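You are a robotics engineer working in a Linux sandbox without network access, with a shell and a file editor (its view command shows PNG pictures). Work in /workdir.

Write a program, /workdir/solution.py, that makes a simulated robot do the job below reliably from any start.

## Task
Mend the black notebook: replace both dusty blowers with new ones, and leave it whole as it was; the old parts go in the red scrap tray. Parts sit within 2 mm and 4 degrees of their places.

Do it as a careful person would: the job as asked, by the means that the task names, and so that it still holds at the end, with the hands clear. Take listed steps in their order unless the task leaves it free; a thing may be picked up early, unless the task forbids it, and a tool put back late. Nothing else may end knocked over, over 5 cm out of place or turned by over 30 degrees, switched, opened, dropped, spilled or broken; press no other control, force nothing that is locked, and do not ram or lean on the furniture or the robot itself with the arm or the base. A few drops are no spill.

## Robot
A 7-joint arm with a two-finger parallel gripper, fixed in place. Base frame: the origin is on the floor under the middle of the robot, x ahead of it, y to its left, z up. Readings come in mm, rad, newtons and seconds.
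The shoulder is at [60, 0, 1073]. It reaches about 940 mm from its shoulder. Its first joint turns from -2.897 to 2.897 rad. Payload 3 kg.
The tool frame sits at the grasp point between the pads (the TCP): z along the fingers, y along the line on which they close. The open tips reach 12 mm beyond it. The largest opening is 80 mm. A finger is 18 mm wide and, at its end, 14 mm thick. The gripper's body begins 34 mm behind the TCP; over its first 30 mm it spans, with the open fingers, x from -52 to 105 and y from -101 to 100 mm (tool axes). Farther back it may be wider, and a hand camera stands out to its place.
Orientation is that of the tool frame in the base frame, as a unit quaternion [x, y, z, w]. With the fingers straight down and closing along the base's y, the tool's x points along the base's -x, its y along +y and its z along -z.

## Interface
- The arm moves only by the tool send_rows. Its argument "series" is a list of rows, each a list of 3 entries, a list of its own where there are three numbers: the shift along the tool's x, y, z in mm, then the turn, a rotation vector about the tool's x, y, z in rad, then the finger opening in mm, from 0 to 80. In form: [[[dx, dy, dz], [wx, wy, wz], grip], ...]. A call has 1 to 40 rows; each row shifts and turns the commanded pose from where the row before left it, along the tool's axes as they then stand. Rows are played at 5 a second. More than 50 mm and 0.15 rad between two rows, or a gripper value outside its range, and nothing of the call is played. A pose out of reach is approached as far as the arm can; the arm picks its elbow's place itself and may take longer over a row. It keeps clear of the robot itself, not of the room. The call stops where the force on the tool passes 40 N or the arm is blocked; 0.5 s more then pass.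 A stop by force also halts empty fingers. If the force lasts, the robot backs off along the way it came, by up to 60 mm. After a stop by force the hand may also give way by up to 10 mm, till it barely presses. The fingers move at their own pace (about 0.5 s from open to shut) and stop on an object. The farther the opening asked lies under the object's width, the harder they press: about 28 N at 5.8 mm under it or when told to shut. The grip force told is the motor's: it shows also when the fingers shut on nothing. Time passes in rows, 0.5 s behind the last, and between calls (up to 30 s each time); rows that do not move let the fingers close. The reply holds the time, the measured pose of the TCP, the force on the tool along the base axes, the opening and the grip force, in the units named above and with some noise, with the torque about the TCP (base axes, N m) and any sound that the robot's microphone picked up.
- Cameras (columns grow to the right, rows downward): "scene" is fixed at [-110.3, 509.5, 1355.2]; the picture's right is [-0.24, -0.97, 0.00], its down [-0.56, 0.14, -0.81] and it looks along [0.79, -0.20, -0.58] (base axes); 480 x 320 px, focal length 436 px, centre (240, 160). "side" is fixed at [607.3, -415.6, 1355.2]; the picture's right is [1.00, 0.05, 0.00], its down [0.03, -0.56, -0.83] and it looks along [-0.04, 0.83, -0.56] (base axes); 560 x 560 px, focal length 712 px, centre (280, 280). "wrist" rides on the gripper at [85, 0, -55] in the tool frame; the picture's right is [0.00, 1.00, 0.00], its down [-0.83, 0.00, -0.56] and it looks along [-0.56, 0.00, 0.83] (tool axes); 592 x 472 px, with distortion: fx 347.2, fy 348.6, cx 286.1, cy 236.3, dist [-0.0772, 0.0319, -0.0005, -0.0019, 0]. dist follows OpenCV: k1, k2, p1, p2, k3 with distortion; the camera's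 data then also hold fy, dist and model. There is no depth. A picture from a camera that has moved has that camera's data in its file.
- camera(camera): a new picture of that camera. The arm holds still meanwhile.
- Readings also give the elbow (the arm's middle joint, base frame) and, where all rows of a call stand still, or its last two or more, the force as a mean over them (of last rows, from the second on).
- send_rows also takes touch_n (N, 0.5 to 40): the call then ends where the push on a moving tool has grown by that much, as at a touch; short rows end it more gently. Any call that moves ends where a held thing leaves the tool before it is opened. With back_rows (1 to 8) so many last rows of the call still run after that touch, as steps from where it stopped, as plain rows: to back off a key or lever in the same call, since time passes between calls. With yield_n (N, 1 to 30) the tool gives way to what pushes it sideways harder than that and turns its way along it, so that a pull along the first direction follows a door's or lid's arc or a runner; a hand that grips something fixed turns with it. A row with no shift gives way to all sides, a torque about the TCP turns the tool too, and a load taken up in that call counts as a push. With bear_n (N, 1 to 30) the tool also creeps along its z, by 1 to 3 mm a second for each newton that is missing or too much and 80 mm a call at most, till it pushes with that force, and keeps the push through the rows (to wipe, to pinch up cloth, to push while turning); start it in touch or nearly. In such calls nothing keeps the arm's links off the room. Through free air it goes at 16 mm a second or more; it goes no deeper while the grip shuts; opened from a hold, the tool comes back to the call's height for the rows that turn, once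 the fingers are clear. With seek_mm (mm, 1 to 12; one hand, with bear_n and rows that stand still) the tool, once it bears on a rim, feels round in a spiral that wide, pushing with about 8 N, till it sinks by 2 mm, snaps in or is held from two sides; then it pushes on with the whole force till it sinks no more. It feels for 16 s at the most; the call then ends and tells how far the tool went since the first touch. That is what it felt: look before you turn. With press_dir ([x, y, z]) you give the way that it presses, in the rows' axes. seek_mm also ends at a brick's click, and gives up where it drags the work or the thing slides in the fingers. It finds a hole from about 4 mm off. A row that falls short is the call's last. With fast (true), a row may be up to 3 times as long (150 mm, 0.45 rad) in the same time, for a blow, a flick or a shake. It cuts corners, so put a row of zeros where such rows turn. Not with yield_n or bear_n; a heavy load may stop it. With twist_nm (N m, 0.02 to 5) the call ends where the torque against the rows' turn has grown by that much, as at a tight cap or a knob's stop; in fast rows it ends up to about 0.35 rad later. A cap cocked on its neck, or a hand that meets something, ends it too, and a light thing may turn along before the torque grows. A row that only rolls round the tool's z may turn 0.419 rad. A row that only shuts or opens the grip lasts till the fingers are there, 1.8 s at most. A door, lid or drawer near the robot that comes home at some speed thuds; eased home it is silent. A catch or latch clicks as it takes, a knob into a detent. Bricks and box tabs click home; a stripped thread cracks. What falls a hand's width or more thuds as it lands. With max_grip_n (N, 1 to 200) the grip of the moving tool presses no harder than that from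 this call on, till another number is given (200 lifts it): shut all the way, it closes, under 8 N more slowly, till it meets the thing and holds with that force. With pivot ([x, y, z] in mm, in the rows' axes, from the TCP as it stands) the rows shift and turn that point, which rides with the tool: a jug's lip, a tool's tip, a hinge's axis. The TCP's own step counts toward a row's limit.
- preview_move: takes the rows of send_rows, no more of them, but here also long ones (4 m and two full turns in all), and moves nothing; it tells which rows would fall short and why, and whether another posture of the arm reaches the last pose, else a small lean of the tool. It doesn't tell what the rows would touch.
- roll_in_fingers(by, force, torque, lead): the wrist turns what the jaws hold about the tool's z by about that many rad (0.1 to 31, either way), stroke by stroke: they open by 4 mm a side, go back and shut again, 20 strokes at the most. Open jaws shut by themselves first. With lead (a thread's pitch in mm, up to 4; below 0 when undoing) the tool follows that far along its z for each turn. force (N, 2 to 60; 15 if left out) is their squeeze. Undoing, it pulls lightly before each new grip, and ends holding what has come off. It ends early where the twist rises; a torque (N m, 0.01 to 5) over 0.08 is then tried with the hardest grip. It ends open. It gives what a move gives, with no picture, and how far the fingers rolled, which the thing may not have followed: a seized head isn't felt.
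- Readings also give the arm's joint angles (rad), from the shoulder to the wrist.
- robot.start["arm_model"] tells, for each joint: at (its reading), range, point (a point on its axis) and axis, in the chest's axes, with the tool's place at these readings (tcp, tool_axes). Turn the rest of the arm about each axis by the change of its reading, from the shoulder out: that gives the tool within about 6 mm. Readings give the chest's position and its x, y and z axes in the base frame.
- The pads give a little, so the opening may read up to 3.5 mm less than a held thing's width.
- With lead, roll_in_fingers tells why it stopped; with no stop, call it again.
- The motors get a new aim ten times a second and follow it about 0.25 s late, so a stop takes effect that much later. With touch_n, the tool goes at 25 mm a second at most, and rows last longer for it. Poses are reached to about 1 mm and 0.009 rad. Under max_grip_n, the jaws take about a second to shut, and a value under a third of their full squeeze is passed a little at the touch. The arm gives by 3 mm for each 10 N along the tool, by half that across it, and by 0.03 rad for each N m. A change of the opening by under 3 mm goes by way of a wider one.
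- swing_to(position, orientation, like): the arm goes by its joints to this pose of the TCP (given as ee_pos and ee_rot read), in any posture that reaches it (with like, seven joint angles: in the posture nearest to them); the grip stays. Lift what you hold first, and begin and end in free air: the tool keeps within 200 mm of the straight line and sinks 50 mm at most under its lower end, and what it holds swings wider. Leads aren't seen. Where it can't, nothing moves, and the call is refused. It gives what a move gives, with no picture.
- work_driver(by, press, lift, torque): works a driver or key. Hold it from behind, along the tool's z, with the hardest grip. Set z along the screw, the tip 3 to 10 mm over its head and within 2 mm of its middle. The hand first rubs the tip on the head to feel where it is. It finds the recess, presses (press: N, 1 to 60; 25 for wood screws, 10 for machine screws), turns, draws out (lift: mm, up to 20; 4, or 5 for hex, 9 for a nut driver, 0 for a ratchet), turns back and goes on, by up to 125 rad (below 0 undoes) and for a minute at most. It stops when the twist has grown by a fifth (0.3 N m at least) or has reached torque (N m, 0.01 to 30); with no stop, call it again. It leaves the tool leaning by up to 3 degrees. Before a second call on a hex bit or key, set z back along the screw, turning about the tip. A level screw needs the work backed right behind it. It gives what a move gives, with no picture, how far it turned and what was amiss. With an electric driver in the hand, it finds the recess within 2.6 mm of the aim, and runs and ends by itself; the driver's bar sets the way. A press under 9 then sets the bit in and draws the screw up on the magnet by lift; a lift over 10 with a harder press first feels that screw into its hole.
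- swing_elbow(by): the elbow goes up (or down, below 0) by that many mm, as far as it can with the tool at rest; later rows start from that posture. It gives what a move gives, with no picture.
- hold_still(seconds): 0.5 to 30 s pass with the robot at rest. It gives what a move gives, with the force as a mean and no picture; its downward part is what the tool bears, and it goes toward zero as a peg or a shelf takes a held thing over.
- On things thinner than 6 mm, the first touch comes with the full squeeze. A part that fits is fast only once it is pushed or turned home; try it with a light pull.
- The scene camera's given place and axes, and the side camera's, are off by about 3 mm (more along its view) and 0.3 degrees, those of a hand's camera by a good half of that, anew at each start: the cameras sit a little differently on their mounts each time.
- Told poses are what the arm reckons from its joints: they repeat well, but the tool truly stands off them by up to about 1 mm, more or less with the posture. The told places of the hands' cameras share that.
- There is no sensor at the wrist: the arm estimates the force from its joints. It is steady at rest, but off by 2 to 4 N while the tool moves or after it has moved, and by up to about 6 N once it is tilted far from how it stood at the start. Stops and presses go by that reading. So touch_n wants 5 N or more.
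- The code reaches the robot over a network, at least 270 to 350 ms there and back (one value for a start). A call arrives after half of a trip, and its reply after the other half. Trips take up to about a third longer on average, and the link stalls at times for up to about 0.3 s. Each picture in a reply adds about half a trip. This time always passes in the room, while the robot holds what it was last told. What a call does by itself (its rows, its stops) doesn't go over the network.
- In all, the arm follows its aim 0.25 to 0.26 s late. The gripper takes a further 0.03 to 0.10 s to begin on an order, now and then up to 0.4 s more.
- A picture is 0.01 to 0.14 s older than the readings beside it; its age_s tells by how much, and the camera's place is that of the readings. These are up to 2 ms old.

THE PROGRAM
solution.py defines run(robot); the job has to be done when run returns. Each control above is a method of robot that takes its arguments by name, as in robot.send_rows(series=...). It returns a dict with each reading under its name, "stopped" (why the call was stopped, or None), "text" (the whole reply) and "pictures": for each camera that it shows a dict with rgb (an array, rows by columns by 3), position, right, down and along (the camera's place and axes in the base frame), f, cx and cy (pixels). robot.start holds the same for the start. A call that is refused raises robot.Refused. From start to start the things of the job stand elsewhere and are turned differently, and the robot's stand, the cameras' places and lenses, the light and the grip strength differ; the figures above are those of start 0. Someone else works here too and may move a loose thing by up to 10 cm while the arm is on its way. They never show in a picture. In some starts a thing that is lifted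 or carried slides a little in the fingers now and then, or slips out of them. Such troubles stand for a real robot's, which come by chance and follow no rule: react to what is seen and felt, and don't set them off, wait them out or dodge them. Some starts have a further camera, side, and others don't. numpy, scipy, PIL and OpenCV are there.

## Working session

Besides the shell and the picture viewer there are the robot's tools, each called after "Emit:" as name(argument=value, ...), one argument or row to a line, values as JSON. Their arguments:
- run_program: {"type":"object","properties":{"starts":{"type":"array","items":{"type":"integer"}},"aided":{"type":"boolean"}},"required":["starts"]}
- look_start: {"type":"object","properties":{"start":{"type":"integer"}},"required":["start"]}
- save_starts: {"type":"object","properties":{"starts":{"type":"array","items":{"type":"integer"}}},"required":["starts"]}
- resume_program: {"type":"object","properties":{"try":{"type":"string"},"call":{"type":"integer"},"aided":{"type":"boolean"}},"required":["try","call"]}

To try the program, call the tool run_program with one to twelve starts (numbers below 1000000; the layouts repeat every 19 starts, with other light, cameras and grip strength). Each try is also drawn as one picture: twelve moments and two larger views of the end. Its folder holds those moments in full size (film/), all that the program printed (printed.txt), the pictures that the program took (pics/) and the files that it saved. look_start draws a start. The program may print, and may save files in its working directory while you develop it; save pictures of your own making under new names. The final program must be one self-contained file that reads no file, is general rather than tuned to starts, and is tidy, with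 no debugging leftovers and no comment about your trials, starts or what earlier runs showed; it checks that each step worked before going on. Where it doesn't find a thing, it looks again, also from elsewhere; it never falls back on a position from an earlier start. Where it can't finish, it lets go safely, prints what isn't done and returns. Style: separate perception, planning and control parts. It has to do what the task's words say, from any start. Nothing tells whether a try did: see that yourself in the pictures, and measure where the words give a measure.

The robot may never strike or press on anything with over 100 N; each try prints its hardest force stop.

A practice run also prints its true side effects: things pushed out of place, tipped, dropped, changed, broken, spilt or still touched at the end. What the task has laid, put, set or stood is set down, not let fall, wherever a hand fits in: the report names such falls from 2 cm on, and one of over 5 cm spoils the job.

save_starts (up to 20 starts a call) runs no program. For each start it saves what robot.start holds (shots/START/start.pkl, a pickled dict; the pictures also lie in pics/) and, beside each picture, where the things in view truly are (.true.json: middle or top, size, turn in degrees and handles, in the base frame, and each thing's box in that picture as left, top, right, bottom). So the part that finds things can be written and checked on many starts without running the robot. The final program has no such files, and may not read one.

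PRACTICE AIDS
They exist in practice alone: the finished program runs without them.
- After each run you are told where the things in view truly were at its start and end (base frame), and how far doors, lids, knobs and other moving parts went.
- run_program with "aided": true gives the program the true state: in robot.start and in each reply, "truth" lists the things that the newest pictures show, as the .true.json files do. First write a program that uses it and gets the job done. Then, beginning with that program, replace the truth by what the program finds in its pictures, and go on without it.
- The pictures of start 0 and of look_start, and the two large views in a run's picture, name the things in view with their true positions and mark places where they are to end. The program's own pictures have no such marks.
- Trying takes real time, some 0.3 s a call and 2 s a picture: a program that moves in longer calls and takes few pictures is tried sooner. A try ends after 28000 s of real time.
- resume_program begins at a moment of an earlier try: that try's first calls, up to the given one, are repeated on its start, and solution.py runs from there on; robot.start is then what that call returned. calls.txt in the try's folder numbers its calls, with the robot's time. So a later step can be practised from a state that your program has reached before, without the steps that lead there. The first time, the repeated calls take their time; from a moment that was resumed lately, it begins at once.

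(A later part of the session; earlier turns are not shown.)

```bash
cd /workdir && cat src/1_geometry.py src/2_things.py
```

```text
"""Replaces the two dusty blowers of the black notebook.

The bottom cover and the heat pipe are laid aside, the dusty blowers go into the scrap tray,
the new ones into their seats, and the pipe and the cover go back. Things are found by fitting
models of their edges to the pictures of the wrist camera. Every move of a part is checked by
a new look and repeated from there if it did not work. Lengths are in mm, angles in rad.
"""

from contextlib import suppress
from dataclasses import dataclass, replace
from functools import partial
from itertools import product
from typing import Callable

import cv2
import numpy as np
from scipy import fft
from scipy.ndimage import maximum_filter1d
from scipy.optimize import least_squares
from scipy.spatial.transform import Rotation

# ======================================================================
# Geometry
# ======================================================================


def pose(at=(0, 0, 0), turn=(0, 0, 0)):
    """A 4x4 pose from a position and a rotation vector."""
    T = np.eye(4)
    T[:3, :3] = Rotation.from_rotvec(turn).as_matrix()
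    T[:3, 3] = at
    return T


def level(x, y, z, yaw=0.0):
    """A pose that is turned only about z."""
    return pose((x, y, z), (0, 0, yaw))


def inverse(T):
    out = np.eye(4)
    out[:3, :3] = T[:3, :3].T
    out[:3, 3] = -T[:3, :3].T @ T[:3, 3]
    return out


def apply(T, points):
    return np.asarray(points, float) @ T[:3, :3].T + T[:3, 3]


def turn_of(T):
    return Rotation.from_matrix(T[:3, :3]).as_rotvec()


def quaternion_of(T):
    return Rotation.from_matrix(T[:3, :3]).as_quat()


def offset(A, B):
    """B as seen from A: three shifts and three turns."""
    D = inverse(A) @ B
    return np.r_[D[:3, 3], turn_of(D)]


def distance(A, B):
    return np.linalg.norm(A[:3, 3] - B[:3, 3])


def yaw_of(T):
    return np.arctan2(T[1, 0], T[0, 0])


def tilt_of(T):
    return np.arccos(min(1.0, abs(T[2, 2])))


def flat(T):
    return level(*T[:3, 3], yaw_of(T))


def settled(T):
    """A pose without its tilt, where that is too small to count."""
    return flat(T) if tilt_of(T) < 0.05 else T


def raised(T, by):
    return level(0, 0, by) @ T


def backed(tool, by):
    """A tool pose drawn back along the fingers."""
    return tool @ level(0, 0, -by)


def wrap(angle):
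    return (angle + np.pi) % (2 * np.pi) - np.pi


def box(x, y, z):
    """An axis-parallel box, as its low and its high corner, from three spans."""
    return np.sort(np.array([x, y, z], float), axis=1).T


def walls(x, y, thickness, z):
    """The four walls round a rectangle with the outer half sizes x and y."""
    return [wall for side in (-1, 1)
            for wall in (box((-x, x), (side * y, side * (y - thickness)), z),
                         box((side * x, side * (x - thickness)), (-y, y), z))]


def faces(solids, spacing, end):
    """Points over the low (end 0) or the high (end 1) z faces of boxes."""
    points = []
    for solid in solids:
        xs, ys = (np.linspace(a, b, int(np.ceil((b - a) / spacing)) + 1) for a, b in solid.T[:2])
        points += [(x, y, solid[end, 2]) for x in xs for y in ys]
    return np.array(points)


def crossing(starts, rays, solids):
    """How far along its ray each point enters and leaves each box."""
    rays = np.where(np.abs(rays) < 1e-9, 1e-9, rays)[..., None, :]
    low, high = ((solids[None, :, end] - starts[:, None]) / rays for end in (0, 1))
    return np.minimum(low, high).max(axis=2), np.maximum(low, high).min(axis=2)


def widened(solids, by):
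    return solids + np.outer((-1, 1), np.ones(3) * by)


def rectangle(x, y):
    return [(x[0], y[0]), (x[1], y[0]), (x[1], y[1]), (x[0], y[1]), (x[0], y[0])]


def arc(x, y, radius, start=0.0, end=2 * np.pi, pieces=24):
    angles = np.linspace(start, end, pieces + 1)
    return list(zip(x + radius * np.cos(angles), y + radius * np.sin(angles)))


def rounded(x, y, radius):
    """The outline of a rectangle with the half sizes x and y and round corners."""
    path = []
    for k, (sx, sy) in enumerate(((1, 1), (-1, 1), (-1, -1), (1, -1))):
        path += arc(sx * (x - radius), sy * (y - radius), radius,
                    k * np.pi / 2, (k + 1) * np.pi / 2, 5)
    return path + path[:1]


def mirrored(path, sx, sy=1, at=(0, 0)):
    """A mirrored and shifted path that keeps its sense of rotation."""
    return [(at[0] + sx * x, at[1] + sy * y) for x, y in path][::sx * sy]


# ======================================================================
# The things. Each frame lies on the thing's top; as the parts sit in the
# notebook, x runs along its long side and y toward its hinges.
# ======================================================================


class Shape:
    """What a rigid thing looks like: points on its edges, and boxes for its bulk."""

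    def __init__(self, solids, spacing, plane=0.0):
        self.solids = np.array(solids)
        self.underside = faces(self.solids, 7.0, 0)
        self.depth = -self.solids[:, 0, 2].min()
        self.spacing = spacing
        self.plane = plane
        self.points, self.tangents = np.zeros((0, 3)), np.zeros((0, 3))
        self.signs, self.sides = np.zeros(0), np.zeros(0)

    def edge(self, path, z, sign=0, side=0, margin=0.0):
        """Adds a level edge. Its sign is 1 where its left is the brighter side and -1 where the
        darker; its side is 1 where it shows only from its left and -1 only from its right."""
        for a, b in zip(path[:-1], path[1:]):
            a, b = np.r_[a, z], np.r_[b, z]
            length = np.linalg.norm(b - a)
            count = max(1, round((length - 2 * margin) / self.spacing))
            along = margin + (np.arange(count) + 0.5) / count * (length - 2 * margin)
            tangent = (b - a) / length
            self.points = np.vstack([self.points, a + along[:, None] * tangent])
            self.tangents = np.vstack([self.tangents, np.tile(tangent, (count, 1))])
            self.signs = np.r_[self.signs, np.full(count, sign)]
            self.sides = np.r_[self.sides, np.full(count, side)]

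    def spread(self, play):
        """The shifts and turns that each move the farthest edge by about play."""
        x, y = np.abs(self.points[:, :2]).max(axis=0)
        return play / np.array([1, 1, 1, y, x, np.hypot(x, y)])

    def block(self, path, z, sign=0, margin=0.0):
        """Adds the silhouette of an upright block with a counter-clockwise outline."""
        self.edge(path, z[0], sign, -1, margin)
        self.edge(path, z[1], sign, 1, margin)


CORNERS = list(product((-1, 1), (-1, 1)))
BLOWER_SEATS = [level(-98, 42, -6.3), level(98, 42, -6.3)]
PIPE_SEAT = level(0, 42, -3.7)
TRAY_FLOOR = -20.0

# Round the closed notebook: the heights of the work board and the table, the table's front edge,
# and the room that is kept clear for the leaflet.
BOARD, TABLE = -28.0, -42.0
TABLE_FRONT = -180.0
LEAFLET = np.array([box((-230, 230), (175, 400), (TABLE, 100)),
                    box((-230, 230), (215, 400), (100, 230))])


def cover_shape():
    feet = [box((sx * 96.5, sx * 127.5), (sy * 73, sy * 83), (0, 9)) for sx, sy in CORNERS]
    shape = Shape([box((-141.5, 141.5), (-96.5, 96.5), (-3, 0)),
                   box((-49, 49), (-21.5, 21.5), (0, 9.5)), *feet], spacing=3.0)
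    shape.edge(rectangle((-141.5, 141.5), (-96.5, 96.5)), 0, margin=1)
    shape.block(rectangle((-50, 50), (-21.9, 21.9)), (0, 9.5), margin=5)
    for x in range(-42, 43, 7):
        shape.edge(rectangle((x - 1.55, x + 1.55), (-16, 16)), 10.2, margin=1)
    for sx, sy in CORNERS:
        shape.edge(mirrored(rectangle((95.6, 128.3), (72.6, 83.3)), sx, sy), 9.2, margin=3)
        for y in range(22, 59, 6):
            shape.edge(mirrored(rectangle((70, 110), (y - 1.1, y + 1.1)), sx, sy), 0.2, margin=0.7)
    return shape


def case_shape():
    floor = -17.3
    posts = [(-137.5, -5), (137.5, -12), (0, 92.5), (-42, -92.5),
             *((sx * 137.5, sy * 92.5) for sx, sy in CORNERS)]
    shape = Shape([box((-145, 145), (-100, 100), (-26, floor)), *walls(145, 100, 3, (floor, 0)),
                   box((-131.5, -48.5), (-85.5, -18.5), (floor, -11)),
                   box((-34.7, 124.7), (-85.8, -28.3), (floor, -7)),
                   box((-34, 34), (-17, 11), (floor, -13.6)),
                   *(box((x - 3.8, x + 3.8), (9.2, 13.8), (floor, -14.6)) for x in (-98, 98)),
                   *(box((x - 4.5, x + 4.5), (y - 4.5, y + 4.5), (floor, -3)) for x, y in posts)],
                  spacing=2.5, plane=-16.6)
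    outside = rectangle((-145.1, 145.1), (-100.1, 100.1))
    shape.block(outside, (-26, 0.1), sign=-1, margin=2)
    shape.edge(outside, 0.3, sign=1, side=-1, margin=2)
    shape.edge(rectangle((-142.1, 142.1), (-97.1, 97.1)), 0, sign=1, side=-1, margin=12)
    shape.edge(rectangle((-142, 142), (-97, 97)), floor, sign=1, side=1, margin=12)
    shape.block([(64, -20.7), (64, 87), (-64, 87), (-64, -15)], (floor, -16), margin=1)
    shape.edge(rectangle((-131.6, -48.5), (-85.5, -18.5)), -11, sign=1, margin=1)
    shape.edge(rectangle((-128.2, -52.2), (-40.1, -22.1)), -11, sign=-1, margin=1)
    shape.block(rectangle((-34.8, 124.8), (-85.8, -28.2)), (floor, -7), sign=-1, margin=2)
    shape.block(rectangle((-34.1, 34.1), (-17.1, 11.1)), (-16, -13.6), sign=-1, margin=1)
    shape.edge(rectangle((-11, 11), (33, 51)), -14.3, sign=1, margin=1)
    for x, y in posts:
        shape.edge(arc(x, y, 2.1, pieces=16), -2.5, sign=1)
    bracket = [(29.4, 19.4), (29.4, 29.4), (19.4, 29.4), (19.4, 27.55), (27.55, 27.55),
               (27.55, 19.4), (29.4, 19.4)]
    for seat, (sx, sy) in product(BLOWER_SEATS, CORNERS):
        shape.block(mirrored(bracket, sx, sy, seat[:2, 3]), (floor, -13.7), sign=-1, margin=0.5)
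    return shape


def blower_shape():
    shape = Shape([box((-26.7, 26.7), (-11, 26.7), (-11, 0)), box((-22, 22), (-22, 0), (-11, 0)),
                   box((-11, 11), (-26.7, 0), (-11, 0))], spacing=1.5)
    outline = [(27, -11.2), (27, 27), (-27, 27), *arc(-11.2, -11.2, 15.8, np.pi, 1.5 * np.pi, 10),
               *arc(11.2, -11.2, 15.8, 1.5 * np.pi, 2 * np.pi, 10)]
    shape.edge(outline, -0.1)
    shape.edge(outline, -11.1, side=-1)
    shape.edge(arc(0, -3, 18.9, pieces=64), -0.1, sign=-1)
    shape.edge(arc(0, -3, 9.6, pieces=32), -0.4, sign=1)
    shape.edge(rectangle((-4.1, 4.1), (-26.1, -22.8)), 0, margin=0.5)
    return shape


def pipe_shape():
    tube = [((20, 55), (-3.7, 3.7)), ((55, 67), (-2, 11)), ((67, 79), (6, 20)),
            ((78, 88), (16, 30)), ((84, 94), (28, 42)), ((93, 126), (36.4, 43.8))]
    shape = Shape([box((-20, 20), (-17, 17), (-10.6, -0.2)),
                   *(box((k * 71, k * 124.6), (31.8, 45.2), (-13.5, -2.4)) for k in (-1, 1)),
                   *(box(k * np.array(x), y, (-1.5, 0.3)) for x, y in tube for k in (-1, 1))],
                  spacing=1.5)
    spine = np.array([(22, 0), (55, 0), (79.1, 17.1), (93.2, 40.1), (121, 40.1)])
    for k in (-1, 1):
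        shape.block(mirrored([(20, 7), (20, 17), (-20, 17), (-20, 7)], k, k), (-2.1, 0), margin=1)
        shape.block(mirrored([(86, 45.4), (71, 45.4), (71, 31.6), (80, 31.6)], k),
                    (-13.5, -2.3), margin=1)
        shape.edge(mirrored([(98, 31.6), (124.5, 31.6)], k), -2.3, side=1, margin=1)
        for a, b in zip(spine[:-1], spine[1:]):
            half = 3.7 * (b - a)[::-1] * [-1, 1] / np.linalg.norm(b - a)
            shape.edge(mirrored([a - half, b - half], k), 0.4, margin=2)
            shape.edge(mirrored([b + half, a + half], k), 0.4, margin=2)
    for sx, sy in CORNERS:
        shape.edge(arc(sx * 15, sy * 12, 2.3, pieces=10), 0.7, sign=1)
    return shape


def tray_shape():
    shape = Shape([box((-92, 92), (-59.5, 59.5), (-24, TRAY_FLOOR)),
                   *walls(94.8, 62.3, 2.5, (-24, -0.2))], spacing=3.0)
    shape.edge(rounded(94.8, 62.3, 10), 0, side=1)
    shape.edge(rounded(92.3, 59.9, 8), 0.1)
    return shape


def spots(path, z=0.0):
    return np.array([(x, y, z) for x, y in path], float)


def redness(rgb):
    return (rgb[0] - rgb[1]) / (rgb[0] + rgb[1] + 1)


def red_inside(colour):
    return not redness(colour(spots(rounded(84, 52, 8), TRAY_FLOOR))) < 0.12


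def dust(colour):
    """How bright a blower's housing is beside its hub: dust makes the two alike."""
    housing, hub = colour(spots(arc(0, -3, 21.5))), colour(spots(arc(0, -3, 6)))
    return housing.sum() / (hub.sum() + 1)


def marked(colour):
    """Whether a blower's red mark is where it belongs, unless it is hidden."""
    mark = colour(spots((x, -24.5) for x in range(-2, 3)))
    return not redness(mark) < redness(colour(spots(arc(0, -3, 21.5)))) + 0.06


@dataclass(frozen=True)
class Grip:
    """Where the fingers take hold of a part."""

    heading: float              # of the hand, in the part's frame
    width: float                # of the part between the fingers
    aside: float = 0.0          # of the fingers from the part's middle, along its y


@dataclass(frozen=True)
class Kind:
    """How a kind of thing is recognised, and how it is held."""

    shape: Shape
    cell: float                 # the grain of the search for it
    stand_off: float            # how far above it the tool stands for a good look
    coloured: Callable = lambda colour: True
    turns: float = np.pi        # the range of turns that the search tells apart
    tilts: tuple = ()           # how it may lie after a fall
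    pitches: tuple = ()         # the shifts after which a pattern on it repeats
    faint: float = 0.0          # the share of its edges that may fade in the hand's shadow
    grips: tuple = ()
    tips: tuple = ()            # how far below its top the fingers reach: by choice and at most
    lean: float = 0.0           # the most that the hand may lean to seat it


ENDWISE, CROSSWISE = (0.0, np.pi), (np.pi / 2, -np.pi / 2)
CASE = Kind(case_shape(), 2.0, 140, turns=2 * np.pi)
TRAY = Kind(tray_shape(), 2.0, 140, red_inside)
COVER = Kind(cover_shape(), 2.5, 105, tilts=(0.07, 0.14, 0.21), tips=(-1.3, -1.0),
             pitches=((7, 0), (-7, 0), (0, 6), (0, -6)), faint=0.1,
             grips=tuple(Grip(heading, 44) for heading in ENDWISE))
PIPE = Kind(pipe_shape(), 2.0, 90, tilts=(0.09, 0.18, 0.3, 0.5), tips=(8.3, 8.8),
            grips=(*(Grip(heading, 34) for heading in ENDWISE),
                   *(Grip(heading, 41, aside) for heading in CROSSWISE for aside in (15, -15))))
BLOWER = Kind(blower_shape(), 1.25, 65, turns=2 * np.pi, tilts=(0.25, 0.5, 0.75), tips=(6.6, 10.2),
              grips=tuple(Grip(heading, 54) for heading in ENDWISE + CROSSWISE), lean=0.2)
OLD_BLOWER = replace(BLOWER, coloured=lambda colour: marked(colour) and not dust(colour) < 0.55)
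NEW_BLOWER = replace(BLOWER, coloured=lambda colour: marked(colour) and not dust(colour) > 0.8)


class Thing:
    """A thing on the bench: where it was last seen, and the thing that it goes along with."""

    def __init__(self, name, kind):
        self.name, self.kind = name, kind
        self.pose = None
        self.holder = None
        self.lost = False
        self.failed_grasps = []

    @property
    def body(self):
        return self.pose, self.kind.shape.solids


# The hand, in the tool frame.
TIP = 12.0
CAMERA = pose((85, 0, -55), (0, -np.arctan2(85, 125), 0)) @ level(0, 0, 0, np.pi / 2)
HAND_BODY = np.array([box((-35, 35), (-101, 101), (-64, -34)),
                      box((-52, 35), (-50, 50), (-64, -34)),
                      box((35, 105), (-25, 25), (-80, -44))])


def finger_solids(opening):
    steps = [((-9, 9), (0, 14), (-10, TIP)), ((-9, 9), (4, 20), (-22, -4)),
             ((-10, 10), (1, 27), (-50, -16))]
    return np.array([box(x, side * (opening / 2 + np.array(y)), z)
                     for x, y, z in steps for side in (-1, 1)])
```

```bash
cd /workdir && cat src/3_perception.py
```

```text
# ======================================================================
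# Perception: pictures
# ======================================================================


def behind(eye, points, T, solids):
    """Which points the boxes of a thing at pose T hide from the eye."""
    back = inverse(T)
    starts = apply(back, points)
    rays = apply(back, eye) - starts
    enter, leave = crossing(starts, rays, widened(solids, -0.2))
    skin = 1.0 / np.linalg.norm(rays, axis=1)[:, None]
    return ((leave > np.maximum(enter, skin)) & (enter < 1)).any(axis=1)


class View:
    """One picture with its camera; for the wrist camera, also the tool's pose."""

    def __init__(self, picture, mount=None, opening=80.0):
        self.rgb = cv2.GaussianBlur(picture["rgb"].astype(np.float32), (0, 0), 0.7)
        self.focal = np.array([picture["f"], picture.get("fy", picture["f"])])
        self.centre = np.array([picture["cx"], picture["cy"]]) - 0.5
        self.dist = np.array(picture.get("dist", np.zeros(5)), float)
        axes = np.column_stack([picture["right"], picture["down"], picture["along"]])
        self.told = pose(picture["position"], Rotation.from_matrix(axes).as_rotvec())
        self.camera, self.screens = self.told, []
        if mount is not None:
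            self.camera = self.told @ mount
            self.tool = self.told @ inverse(CAMERA)
            self.screens = [(self.tool, widened(finger_solids(opening), 1.5))]
        slope = np.linalg.norm(self.rgb[:, 2:] - self.rgb[:, :-2], axis=2) / 2
        self.noise = max(0.5, float(np.percentile(slope, 35)))

    def project(self, points):
        """Pixels of base-frame points, and whether each falls inside the picture."""
        local = apply(inverse(self.camera), points)
        depth = np.maximum(local[..., 2], 1.0)
        x, y = np.clip(local[..., 0] / depth, -3, 3), np.clip(local[..., 1] / depth, -3, 3)
        k1, k2, p1, p2, k3 = self.dist
        r2 = x * x + y * y
        gain = 1 + r2 * (k1 + r2 * (k2 + r2 * k3))
        bent = np.stack([x * gain + 2 * p1 * x * y + p2 * (r2 + 2 * x * x),
                         y * gain + p1 * (r2 + 2 * y * y) + 2 * p2 * x * y], axis=-1)
        pixels = bent * self.focal + self.centre
        inside = (pixels > 3).all(-1) & (pixels < np.array(self.rgb.shape[1::-1]) - 4).all(-1)
        return pixels, inside & (local[..., 2] > 20) & (r2 < 3)

    def sample(self, pixels):
        pixels = pixels.astype(np.float32)
        return cv2.remap(self.rgb, pixels[..., 0], pixels[..., 1], cv2.INTER_LINEAR,
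                         borderMode=cv2.BORDER_REPLICATE)

    def sees(self, points, screens=()):
        seen = self.project(points)[1]
        for T, solids in [*self.screens, *screens]:
            seen[seen] = ~behind(self.camera[:3, 3], points[seen], T, solids)
        return seen

    def colour(self, points, screens=()):
        """The median colour at some points; not a number where they are hidden."""
        seen = self.sees(points, screens)
        if seen.mean() < 0.25:
            return np.full(3, np.nan)
        return np.median(self.sample(self.project(points[seen])[0][None])[0], axis=0)

    def grazes(self, T):
        """Whether the top of a thing at this pose is seen too flatly to be measured."""
        eye = apply(inverse(T), self.camera[:3, 3])
        return eye[2] < 0.35 * np.hypot(*eye[:2])

    def from_above(self, frame, half, cell):
        """The picture laid onto the plane of a frame, and the mask of what is in view."""
        xs, ys = (np.arange(-round(h / cell), round(h / cell) + 1) * cell for h in half)
        points = apply(frame, np.stack([*np.meshgrid(xs, ys), np.zeros((len(ys), len(xs)))], -1))
        pixels, seen = self.project(points)
        coarse = self.sees(points[::4, ::4].reshape(-1, 3)).reshape(points[::4, ::4].shape[:2])
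        seen &= np.kron(coarse, np.ones((4, 4), bool))[:len(ys), :len(xs)]
        across, along = np.gradient(pixels, axis=1) / 4, np.gradient(pixels, axis=0) / 4
        return sum(self.sample(pixels + i * across + j * along) for i, j in CORNERS) / 4, seen


# ======================================================================
# Perception: fitting a shape to the edges in a picture
# ======================================================================


def edge_points(view, shape, T, screens, limit=None):
    """The edge points in view: sign, pixel, normal in the picture, and the slopes at which
    each moves along that normal (px) as the thing shifts and turns in its own frame."""
    points = apply(T, shape.points)
    to_camera = inverse(view.camera) @ T
    facing = np.cross(shape.tangents, inverse(to_camera)[:3, 3] - shape.points)[:, 2]
    index = np.flatnonzero((facing * shape.sides >= 0)
                           & view.sees(points, [(T, shape.solids), *screens]))
    if limit and len(index) > limit:
        index = index[np.linspace(0, len(index) - 1, limit).astype(int)]
    pixels = view.project(points[index])[0]
    along = view.project(points[index] + 0.1 * shape.tangents[index] @ T[:3, :3].T)[0] - pixels
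    normals = along[:, ::-1] * [1, -1] / (np.linalg.norm(along, axis=1)[:, None] + 1e-12)
    local = apply(to_camera, shape.points[index])
    push = normals * view.focal / local[:, 2:]
    push = np.column_stack([push, -(push * local[:, :2]).sum(axis=1) / local[:, 2]])
    push = push @ to_camera[:3, :3]
    slopes = np.hstack([push, np.cross(shape.points[index], push)])
    return shape.signs[index], pixels, normals, slopes.astype(np.float32)


def edges_near(view, signs, pixels, normals, reach, count):
    """The clearest edges that cross each normal within reach: how far along it they lie
    (px), and how clear they are (0 to 1)."""
    steps = np.arange(-2 * np.ceil(reach) - 3, 2 * np.ceil(reach) + 4, dtype=np.float32) / 2
    line = pixels[:, None] + steps[None, :, None] * normals[:, None]
    along = normals[:, None, ::-1] * [-1, 1]
    strips = [view.sample(line + k * along) for k in (-2, -1, 0, 1, 2)]
    profile = sum(strips) / len(strips)
    slope = (profile[:, 4:] - profile[:, :-4]) / 2
    skew = np.linalg.norm(strips[-1] - strips[0], axis=2)[:, 3:-3] / 4
    strength = np.linalg.norm(slope, axis=2)
    here, before, after = strength[:, 1:-1], strength[:, :-2], strength[:, 2:]
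    peak = (here >= before) & (here > after) & (skew < 0.6 * here)
    peak &= signs[:, None] * slope[:, 1:-1].sum(axis=2) >= 0
    clear = peak * here ** 2 / (here ** 2 + (1.5 * view.noise) ** 2)
    way = steps[3:-3] + peak * (after - before) / np.maximum(4 * (2 * here - before - after), 1e-6)
    best = np.argsort(-clear * np.exp(-0.1 * (way / reach) ** 2), axis=1)[:, :count]
    return np.take_along_axis(way, best, 1), np.take_along_axis(clear, best, 1)


def fit(view, shape, T, spread, screens=()):
    """Moves a pose, by about its spread (three shifts, three turns), till the shape's edges
    lie on those in the picture. Many trial poses climb at once and the best one is kept."""
    start, spread = T, np.array(spread, float)
    chance = np.random.default_rng(0)
    for trials, scatter, widths in ((96, 1.0, (4, 3, 3, 2, 2, 1.5, 1.5, 1, 1)),
                                    (24, 0.35, (3, 2, 2, 1.5, 1.5, 1, 1)),
                                    (1, 0.0, (1.5, 1, 1, 1)), (1, 0.0, (1, 0.8, 0.8, 0.8))):
        *points, slopes = edge_points(view, shape, T, screens, 500 if trials > 1 else None)
        if len(slopes) == 0:
            break
        reach = min(30, 3 + 2.5 * scatter * np.linalg.norm(slopes * spread, axis=1).mean())
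        ways, clears = edges_near(view, *points, reach, 5)
        squares = (slopes[:, :, None] * slopes[:, None, :]).reshape(-1, 36)
        steps = chance.normal(size=(trials, 6)) * spread * scatter
        steps[0] = 0
        gone = offset(start, T)
        for width in widths:
            misses = ways - (steps.astype(np.float32) @ slopes.T)[:, :, None]
            likes = clears * np.exp(-0.5 * (misses / width) ** 2)
            strain = (gone + steps) / spread
            score = likes.max(axis=2).sum(axis=1) - 0.5 * (strain ** 2).sum(axis=1)
            weights = likes ** 2 / (likes.sum(axis=2, keepdims=True) + 0.02)
            firmness = (weights.sum(axis=2) @ squares).reshape(-1, 6, 6) + np.diag(spread ** -2)
            pull = (weights * misses).sum(axis=2) @ slopes - strain / spread
            steps += np.linalg.solve(firmness, pull[:, :, None])[:, :, 0]
        step = steps[score.argmax()]
        T = T @ pose(step[:3], step[3:])
    return T


def likeness(view, shape, T, screens=(), both_ways=False):
    """The share of a shape's edges in view that the picture bears out at this pose. It is low
    where the edges of one direction disagree, and zero where too few show; with both_ways,
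    edges of both directions have to show."""
    *points, slopes = edge_points(view, shape, T, screens)
    crosswise = np.abs(slopes[:, 0]) > np.abs(slopes[:, 1])
    groups = [group for group in (crosswise, ~crosswise) if group.sum() >= 20]
    if len(slopes) < 70 or (both_ways and len(groups) < 2):
        return 0.0
    ways, clears = edges_near(view, *points, 2.0, 2)
    borne = (clears * np.exp(-0.5 * ways ** 2)).max(axis=1)
    return min(borne.mean(), *(borne[group].mean() + 0.2 for group in groups))


def in_step(view, kind, T, screens=()):
    """A pattern also fits one pitch off: the pose, or the one beside it that fits better."""
    shape = kind.shape
    share = likeness(view, shape, T, screens)
    for pitch in kind.pitches:
        rival = fit(view, shape, T @ level(*pitch, 0), shape.spread(1.0), screens)
        rival_share = likeness(view, shape, rival, screens)
        if rival_share > share + 0.04:
            T, share = rival, rival_share
    return T


def recognition(view, kind, T, screens=()):
    """The likeness of a thing that has turned up at a new pose, if its colours are right and
    it would not be mostly hidden there."""
    if T is None or not kind.coloured(lambda own: view.colour(apply(T, own), screens)):
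        return 0.0
    points = apply(T, kind.shape.points)
    if view.sees(points, screens).sum() < 0.65 * view.sees(points).sum():
        return 0.0
    return likeness(view, kind.shape, T, screens, both_ways=True)


LIKE_ENOUGH, SURE = 0.52, 0.72


# ======================================================================
# Perception: searching a picture
# ======================================================================


def edge_field(view, frame, half, cell):
    """Edge directions on a plane, as complex numbers of twice their angle."""
    image, seen = view.from_above(frame, half, cell)
    slope = (cv2.Sobel(image, cv2.CV_32F, 1, 0) + 1j * cv2.Sobel(image, cv2.CV_32F, 0, 1)) / 8
    energy = cv2.GaussianBlur((np.abs(slope) ** 2).sum(axis=2), (0, 0), 1.0)
    field = (slope ** 2).sum(axis=2) / (energy + (1.5 * view.noise) ** 2)
    field *= cv2.erode(seen.astype(np.uint8), np.ones((3, 3), np.uint8))
    real, imaginary = (cv2.GaussianBlur(part, (0, 0), 0.7) for part in (field.real, field.imag))
    return (real + 1j * imaginary).astype(np.complex64)


def sweep(view, kind, frames, span, turns):
    """Scored poses at which a thing may lie on the planes of the frames, within span of their
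    origins and turned by up to half of turns either way."""
    shape, cell = kind.shape, kind.cell
    own = np.abs(shape.points[:, 2] - shape.plane) < 1.5
    points, tangents = (part[own, :2] @ [1, 1j] for part in (shape.points, shape.tangents))
    rim = int(np.abs(points).max() / cell) + 2
    middle = round(span / cell)
    size = [fft.next_fast_len(2 * (middle + rim) + 1)] * 2
    yaws = np.arange(-turns / 2, turns / 2, 2.5 / rim)
    stencils = np.zeros((len(yaws), *size), np.complex64)
    for stencil, spin in zip(stencils, np.exp(1j * yaws)):
        at = np.round(points * spin / cell)
        np.add.at(stencil, (at.imag.astype(int), at.real.astype(int)), -(tangents * spin) ** 2)
    stencils = np.conj(fft.fft2(stencils, overwrite_x=True))
    inner, near, found = slice(rim, rim + 2 * middle + 1), round(6 / cell), []
    half = (middle + rim) * cell
    for frame in frames:
        field = edge_field(view, frame @ level(0, 0, shape.plane), (half, half), cell)
        scores = fft.ifft2(fft.fft2(field, size) * stencils, overwrite_x=True).real[:, inner, inner]
        for _ in range(6):
            k, row, column = np.unravel_index(scores.argmax(), scores.shape)
            x, y = (column - middle) * cell, (row - middle) * cell
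            found.append((scores[k, row, column], frame @ level(x, y, 0, yaws[k])))
            scores[np.abs(wrap(yaws - yaws[k])) < 0.6, max(0, row - near):row + near + 1,
                   max(0, column - near):column + near + 1] = -np.inf
    return found


def best_pose(view, kind, seeds, spread, screens=(), taken=()):
    """Fits the most promising seeds; the best pose that is not taken by another thing, or None."""
    def is_taken(T):
        return any(distance(T, other) < 25 for other in taken)

    tried, best, best_share = [], None, LIKE_ENOUGH
    for _, seed in sorted(seeds, key=lambda scored: -scored[0]):
        if is_taken(seed) or any(np.linalg.norm(offset(old, seed) / spread) < 2 for old in tried):
            continue
        tried.append(seed)
        T = fit(view, kind.shape, seed, spread, screens)
        T = fit(view, kind.shape, T, np.array(spread) / 2, screens)
        share = recognition(view, kind, T, screens)
        if share > best_share and not is_taken(T):
            best, best_share = T, share
        if len(tried) == 16:
            break
    return None if best is None else in_step(view, kind, best, screens)


def search(view, kind, around, heights, span, screens=(), taken=()):
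    """The pose of a thing that lies about level near a pose, its top at one of the heights."""
    frames = [level(*around[:2, 3], z, yaw_of(around)) for z in heights]
    seeds = sweep(view, kind, frames, span, kind.turns)
    turn = kind.cell / 70
    return best_pose(view, kind, seeds, (2, 2, 4, turn, turn, turn), screens, taken)


def search_tilted(view, kind, around, heights, span, screens=(), taken=()):
    """The pose of a thing that has come to lie aslant near a pose."""
    slants = [pose(turn=(tilt * np.cos(way), tilt * np.sin(way), 0))
              for tilt in kind.tilts for way in np.arange(8) * np.pi / 4]
    frames = [level(*around[:2, 3], z, yaw_of(around)) @ slant for z in heights for slant in slants]
    seeds = sweep(view, kind, frames, span, 1.2)
    turn = kind.tilts[0] / 3
    return best_pose(view, kind, seeds, (2.5, 2.5, 4, turn, turn, turn / 2), screens, taken)


def dark_on_blue(view, frame, span):
    """Scored places on a plane, within span of its origin, where something large and dark lies
    on blue."""
    def share(mask, window):
        return cv2.filter2D(mask * 1.0, -1, window / window.sum(), borderType=cv2.BORDER_CONSTANT)

    cell = 10.0
    image, seen = view.from_above(frame, (span, span), cell)
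    if not seen.any():
        return []
    bright = image.mean(axis=2)
    blue = seen & (image[..., 2] - image[..., 0] > 0.3 * bright) & (image[..., 1] > image[..., 0])
    dark = seen & ~blue & (bright < 0.6 * np.percentile(bright[seen], 75))
    radius = np.hypot(*np.mgrid[-22:23, -22:23]) * cell
    score = share(dark, radius < 90) ** 2 * share(blue, (radius > 110) & (radius < 220))
    y, x = np.indices(score.shape) * cell - span
    score[np.hypot(x, y) > span] = 0
    places = []
    while score.max() > 0.01 and len(places) < 2:
        best = np.unravel_index(score.argmax(), score.shape)
        places.append((score[best], frame @ level(x[best], y[best], 0)))
        score[np.hypot(x - x[best], y - y[best]) < 200] = 0
    return places


def clutter(view, frame, half, cell):
    """A map of a plane that is 1 where there is an edge or nothing can be seen."""
    image, seen = view.from_above(frame, half, cell)
    image = cv2.GaussianBlur(image, (0, 0), 1.0)
    slope = np.hypot(*np.gradient(image, axis=(0, 1))) / (image + 10)
    return (~seen | (slope.max(axis=2) > 0.13)).astype(np.float32)


def solve_mount(views, poses):
    """The correction of the wrist camera's mount under which all views put one level thing in
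    the same place; also that place, and the largest misfit."""
    corners = spots(rectangle((-90, 90), (-50, 50))[:4])
    seen = [apply(inverse(view.camera) @ T, corners) for view, T in zip(views, poses)]

    def misfits(x):
        mount, place = pose(x[:3], x[3:6]), level(*x[6:])
        return np.ravel([apply(view.told @ mount, own) - apply(place, corners)
                         for view, own in zip(views, seen)])

    def costs(x):
        return np.r_[misfits(x) / 0.5, x[:3] / 3, x[3:6] / 0.004]

    x = least_squares(costs, np.r_[np.zeros(6), poses[0][:3, 3], yaw_of(poses[0])],
                      x_scale=[1, 1, 1, 0.01, 0.01, 0.01, 1, 1, 1, 0.01]).x
    return pose(x[:3], x[3:6]), level(*x[6:]), np.abs(misfits(x)).max()


# ======================================================================
# Perception: keeping track of the things
# ======================================================================


class Scene:
    """The things on the bench. The bench's frame is where the closed notebook was found, with
    y pointing away from the robot."""

    MAP_HALF, MAP_CELL = (700.0, 200.0), 5.0

    def __init__(self):
        self.bench = None
        self.clutter = 1.0
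        self.case = Thing("notebook", CASE)
        self.cover = Thing("cover", COVER)
        self.pipe = Thing("heat pipe", PIPE)
        self.tray = Thing("scrap tray", TRAY)
        self.old = [Thing("dusty blower", OLD_BLOWER) for _ in BLOWER_SEATS]
        self.new = [Thing("new blower", NEW_BLOWER) for _ in BLOWER_SEATS]
        self.things = [self.case, self.cover, self.pipe, self.tray, *self.old, *self.new]

    def others(self, thing):
        return [other for other in self.things if other is not thing and other.pose is not None]

    def bodies(self, but=None):
        return [other.body for other in self.others(but)]

    def set_bench(self, T):
        """The notebook is closed, so it goes wherever its cover is seen."""
        self.bench = self.cover.pose = self.case.pose = T
        self.case.holder = self.cover

    def map_clutter(self, view):
        seen = clutter(view, raised(self.bench, TABLE), self.MAP_HALF, self.MAP_CELL)
        self.clutter = np.minimum(self.clutter, seen)

    def detach(self, thing):
        for other in self.things:
            if other is thing or other.holder is thing:
                other.holder = None

    def place(self, thing, T):
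        """Notes where a thing was seen; what it holds has gone along."""
        T = T if thing.kind.tilts else flat(T)
        for other in self.others(thing):
            if other.holder is thing:
                other.pose = T @ inverse(thing.pose) @ other.pose
        if thing.pose is not None and distance(T, thing.pose) > 12:
            thing.failed_grasps = []
        thing.pose, thing.lost = T, False

    def follow(self, view, thing, play=2.0):
        """Measures a thing that should be within about play of where it was; False if not."""
        shape, screens = thing.kind.shape, self.bodies(thing)
        spread = shape.spread(play)
        if not thing.kind.tilts:
            spread[3:5] = 0.002
        T = in_step(view, thing.kind, fit(view, shape, thing.pose, spread, screens), screens)
        if likeness(view, shape, T, screens) < LIKE_ENOUGH - thing.kind.faint:
            return False
        self.place(thing, T)
        return True

    def find(self, view, thing, around, span):
        """Searches a picture for a thing within span of a pose; False if it is not there."""
        kind, screens = thing.kind, self.bodies(thing)
        taken = [other.pose for other in self.others(thing)
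                 if other.kind.shape is kind.shape and not other.lost]
        heights = self.bench[2, 3] + kind.shape.depth + np.linspace(TABLE, 0, 4)
        rating = partial(recognition, view, kind, screens=screens)
        T = search(view, kind, around, heights, span, screens, taken)
        if kind.tilts and thing.pose is not None and rating(T) < SURE:
            aslant = search_tilted(view, kind, around, heights[1:], 60, screens, taken)
            T = max(T, aslant, key=rating)
        if T is not None:
            self.place(thing, T)
        return T is not None
```

```bash
cd /workdir && cat dev/build.sh dev/drop.py dev/shift.py dev/ed.py; cat dev/t6.py | head -80
```

```text
#!/bin/sh
# usage: dev/build.sh [extra dev files...]; with none, the clean program
cd /workdir; cat src/[1-9]_*.py > solution.py
for f in "$@"; do cat dev/$f.py >> solution.py; done
python3 -m py_compile solution.py && wc -l solution.py


# ---- development only: dropping parts on purpose ----
_D={'rng':None,'done':set(),'arm':False}
@_wrap(Planner,'carry')
def _(old,p,start,end,thing,held,width):
    stops=old(p,start,end,thing,held,width); j=_S['job']
    if _D['rng'] is None: _D['rng']=np.random.default_rng(int(j.robot.start['pictures']['scene']['rgb'].sum())%99991+_SEED)
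    key=(id(thing),_S.get('step'))
    if key in _D['done'] or _D['rng'].random()>_RATE.get(thing.name,0): _D['done'].add(key); return stops
    _D['done'].add(key); a=j.arm; k=int(_D['rng'].uniform(.1,.95)*len(stops))
    a.move(*stops[:k+1],step=18)
    a.opening=width+6.5; a.move(*stops[k+1:k+3],step=18)
    _log('DROP',thing.name,_bt(a.pose@held)); a.move(raised(a.aim,12)); a.set_fingers(0)
    raise Setback('dropped '+thing.name)
@_wrap(Job,'insist')
def _(old,j,step):
    _S['step']=id(step); return old(j,step)
_SEED=7
_RATE={'cover':.8,'heat pipe':.8,'dusty blower':.7,'new blower':.7}


# ---- development only: the belief of where the tray, the notebook or a new blower stands is put off ----
_F={'rng':None,'n':0}
def _off(j,thing):
    r=_F['rng']; a=r.uniform(0,2*np.pi); d=r.uniform(25,100)
    if thing is j.scene.case: a=r.uniform(.6,1.6)*np.pi
    T=level(*j.scene.bench[:3,:3]@(d*np.cos(a),d*np.sin(a),0))@thing.pose@level(0,0,0,r.uniform(-.25,.25))
    j.scene.place(thing,T); _log('SHIFT',thing.name,_bt(T)); _S['set'].append('%d SHIFT %s'%(_S['call'],thing.name))
@_wrap(Handler,'bring')
def _(old,h,thing,goals,stands=()):
    j=_S['job']
    if _F['rng'] is None: _F['rng']=np.random.default_rng(int(j.robot.start['pictures']['scene']['rgb'].sum())%99991)
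    key=(id(thing),goals[0].holder is None)
    if key not in _F and _F['rng'].random()<.5:
        if thing in j.scene.new: _off(j,thing)
        elif thing.holder is j.scene.case: _off(j,j.scene.case)
        elif thing is j.scene.cover and j.scene.case.holder is thing: _off(j,thing)
    _F[key]=1
    return old(h,thing,goals,stands)
@_wrap(Handler,'put')
def _(old,h,goal):
    j=_S['job']; key=('put',id(h.load))
    if goal.holder is not None and key not in _F and _F['rng'].random()<.4: _off(j,goal.holder)
    if goal.holder is not None: _F[key]=1
    return old(h,goal)
def edit(f,pairs):
    s=open(f).read()
    for a,b in pairs:
        assert s.count(a)==1,(f,a,s.count(a))
        s=s.replace(a,b)
    open(f,'w').write(s)
def between(f,a,b,new):
    s=open(f).read(); i=s.index(a); j=s.index(b,i) if b else len(s)
    open(f,'w').write(s[:i]+new+s[j:])
F1,F2,F3,F4,F5=('/workdir/src/'+n+'.py' for n in('1_geometry','2_things','3_perception','4_planning','5_control'))
from lab2 import *
def scene_for(i):
    st=pickle.load(open('shots/%d/start.pkl'%i,'rb')); K=Kinematics(st); B=truecover(i)
    if apply(inverse(B),K.shoulder)[1]>0: B=B@level(0,0,0,np.pi)
    s=Scene(); s.set_bench(B); p=Planner(s,K)
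    y,x=np.mgrid[-200:201:5,-700:701:5]; s.clutter=1.0-((x>-665)&(x<-183)&(y>-180)&(y<88))
    s.tray.pose=B@level(*((281,-49) if i==15 else (290,-75)),-3.6)
    for b,x in zip(s.new,(240,340)): b.pose=B@level(x,60,-11.4)
    return s,p,B
def f(B,T): D=inverse(B)@T; return '(%.0f %.0f %.1f h%.0f l%.0f)'%(*D[:3,3],np.degrees(yaw_of(D)),np.degrees(tilt_of(D)))
if __name__=='__main__':
  for i in map(int,sys.argv[1:]):
    s,p,B=scene_for(i); stands=[Goal(b.pose) for b in s.new]; out=[]; t=time.time()
    def go(th,goals,stands=()):
        pl=None
        while pl is None or pl.goal not in goals:
            pl=p.next_move(th,goals,stands); out.append('%s %s>%s%s'%(th.name[:3],f(B,pl.grasp.on(th.pose)),f(B,pl.grasp.on(pl.goal.pose)),' LACK %.1f'%pl.lack if pl.lack>0.05 else '')); s.detach(th); th.pose=pl.goal.pose
    pp=p.parking(s.pipe); go(s.cover,p.parking(s.cover,[(s.pipe,pp[0].pose)]))
    for th,seat in zip([s.pipe,*s.old],[PIPE_SEAT,*BLOWER_SEATS]): th.pose=B@seat
    go(s.pipe,pp)
    for b in s.old: go(b,p.tray_places(b))
    for b,seat in zip(s.new,BLOWER_SEATS): go(b,[Goal(seat,s.case)],stands)
    go(s.pipe,[Goal(PIPE_SEAT,s.case)]); go(s.cover,[Goal(np.eye(4),s.case)])
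    print(i,'%.1fs'%(time.time()-t),*out,sep='\n   ')
```

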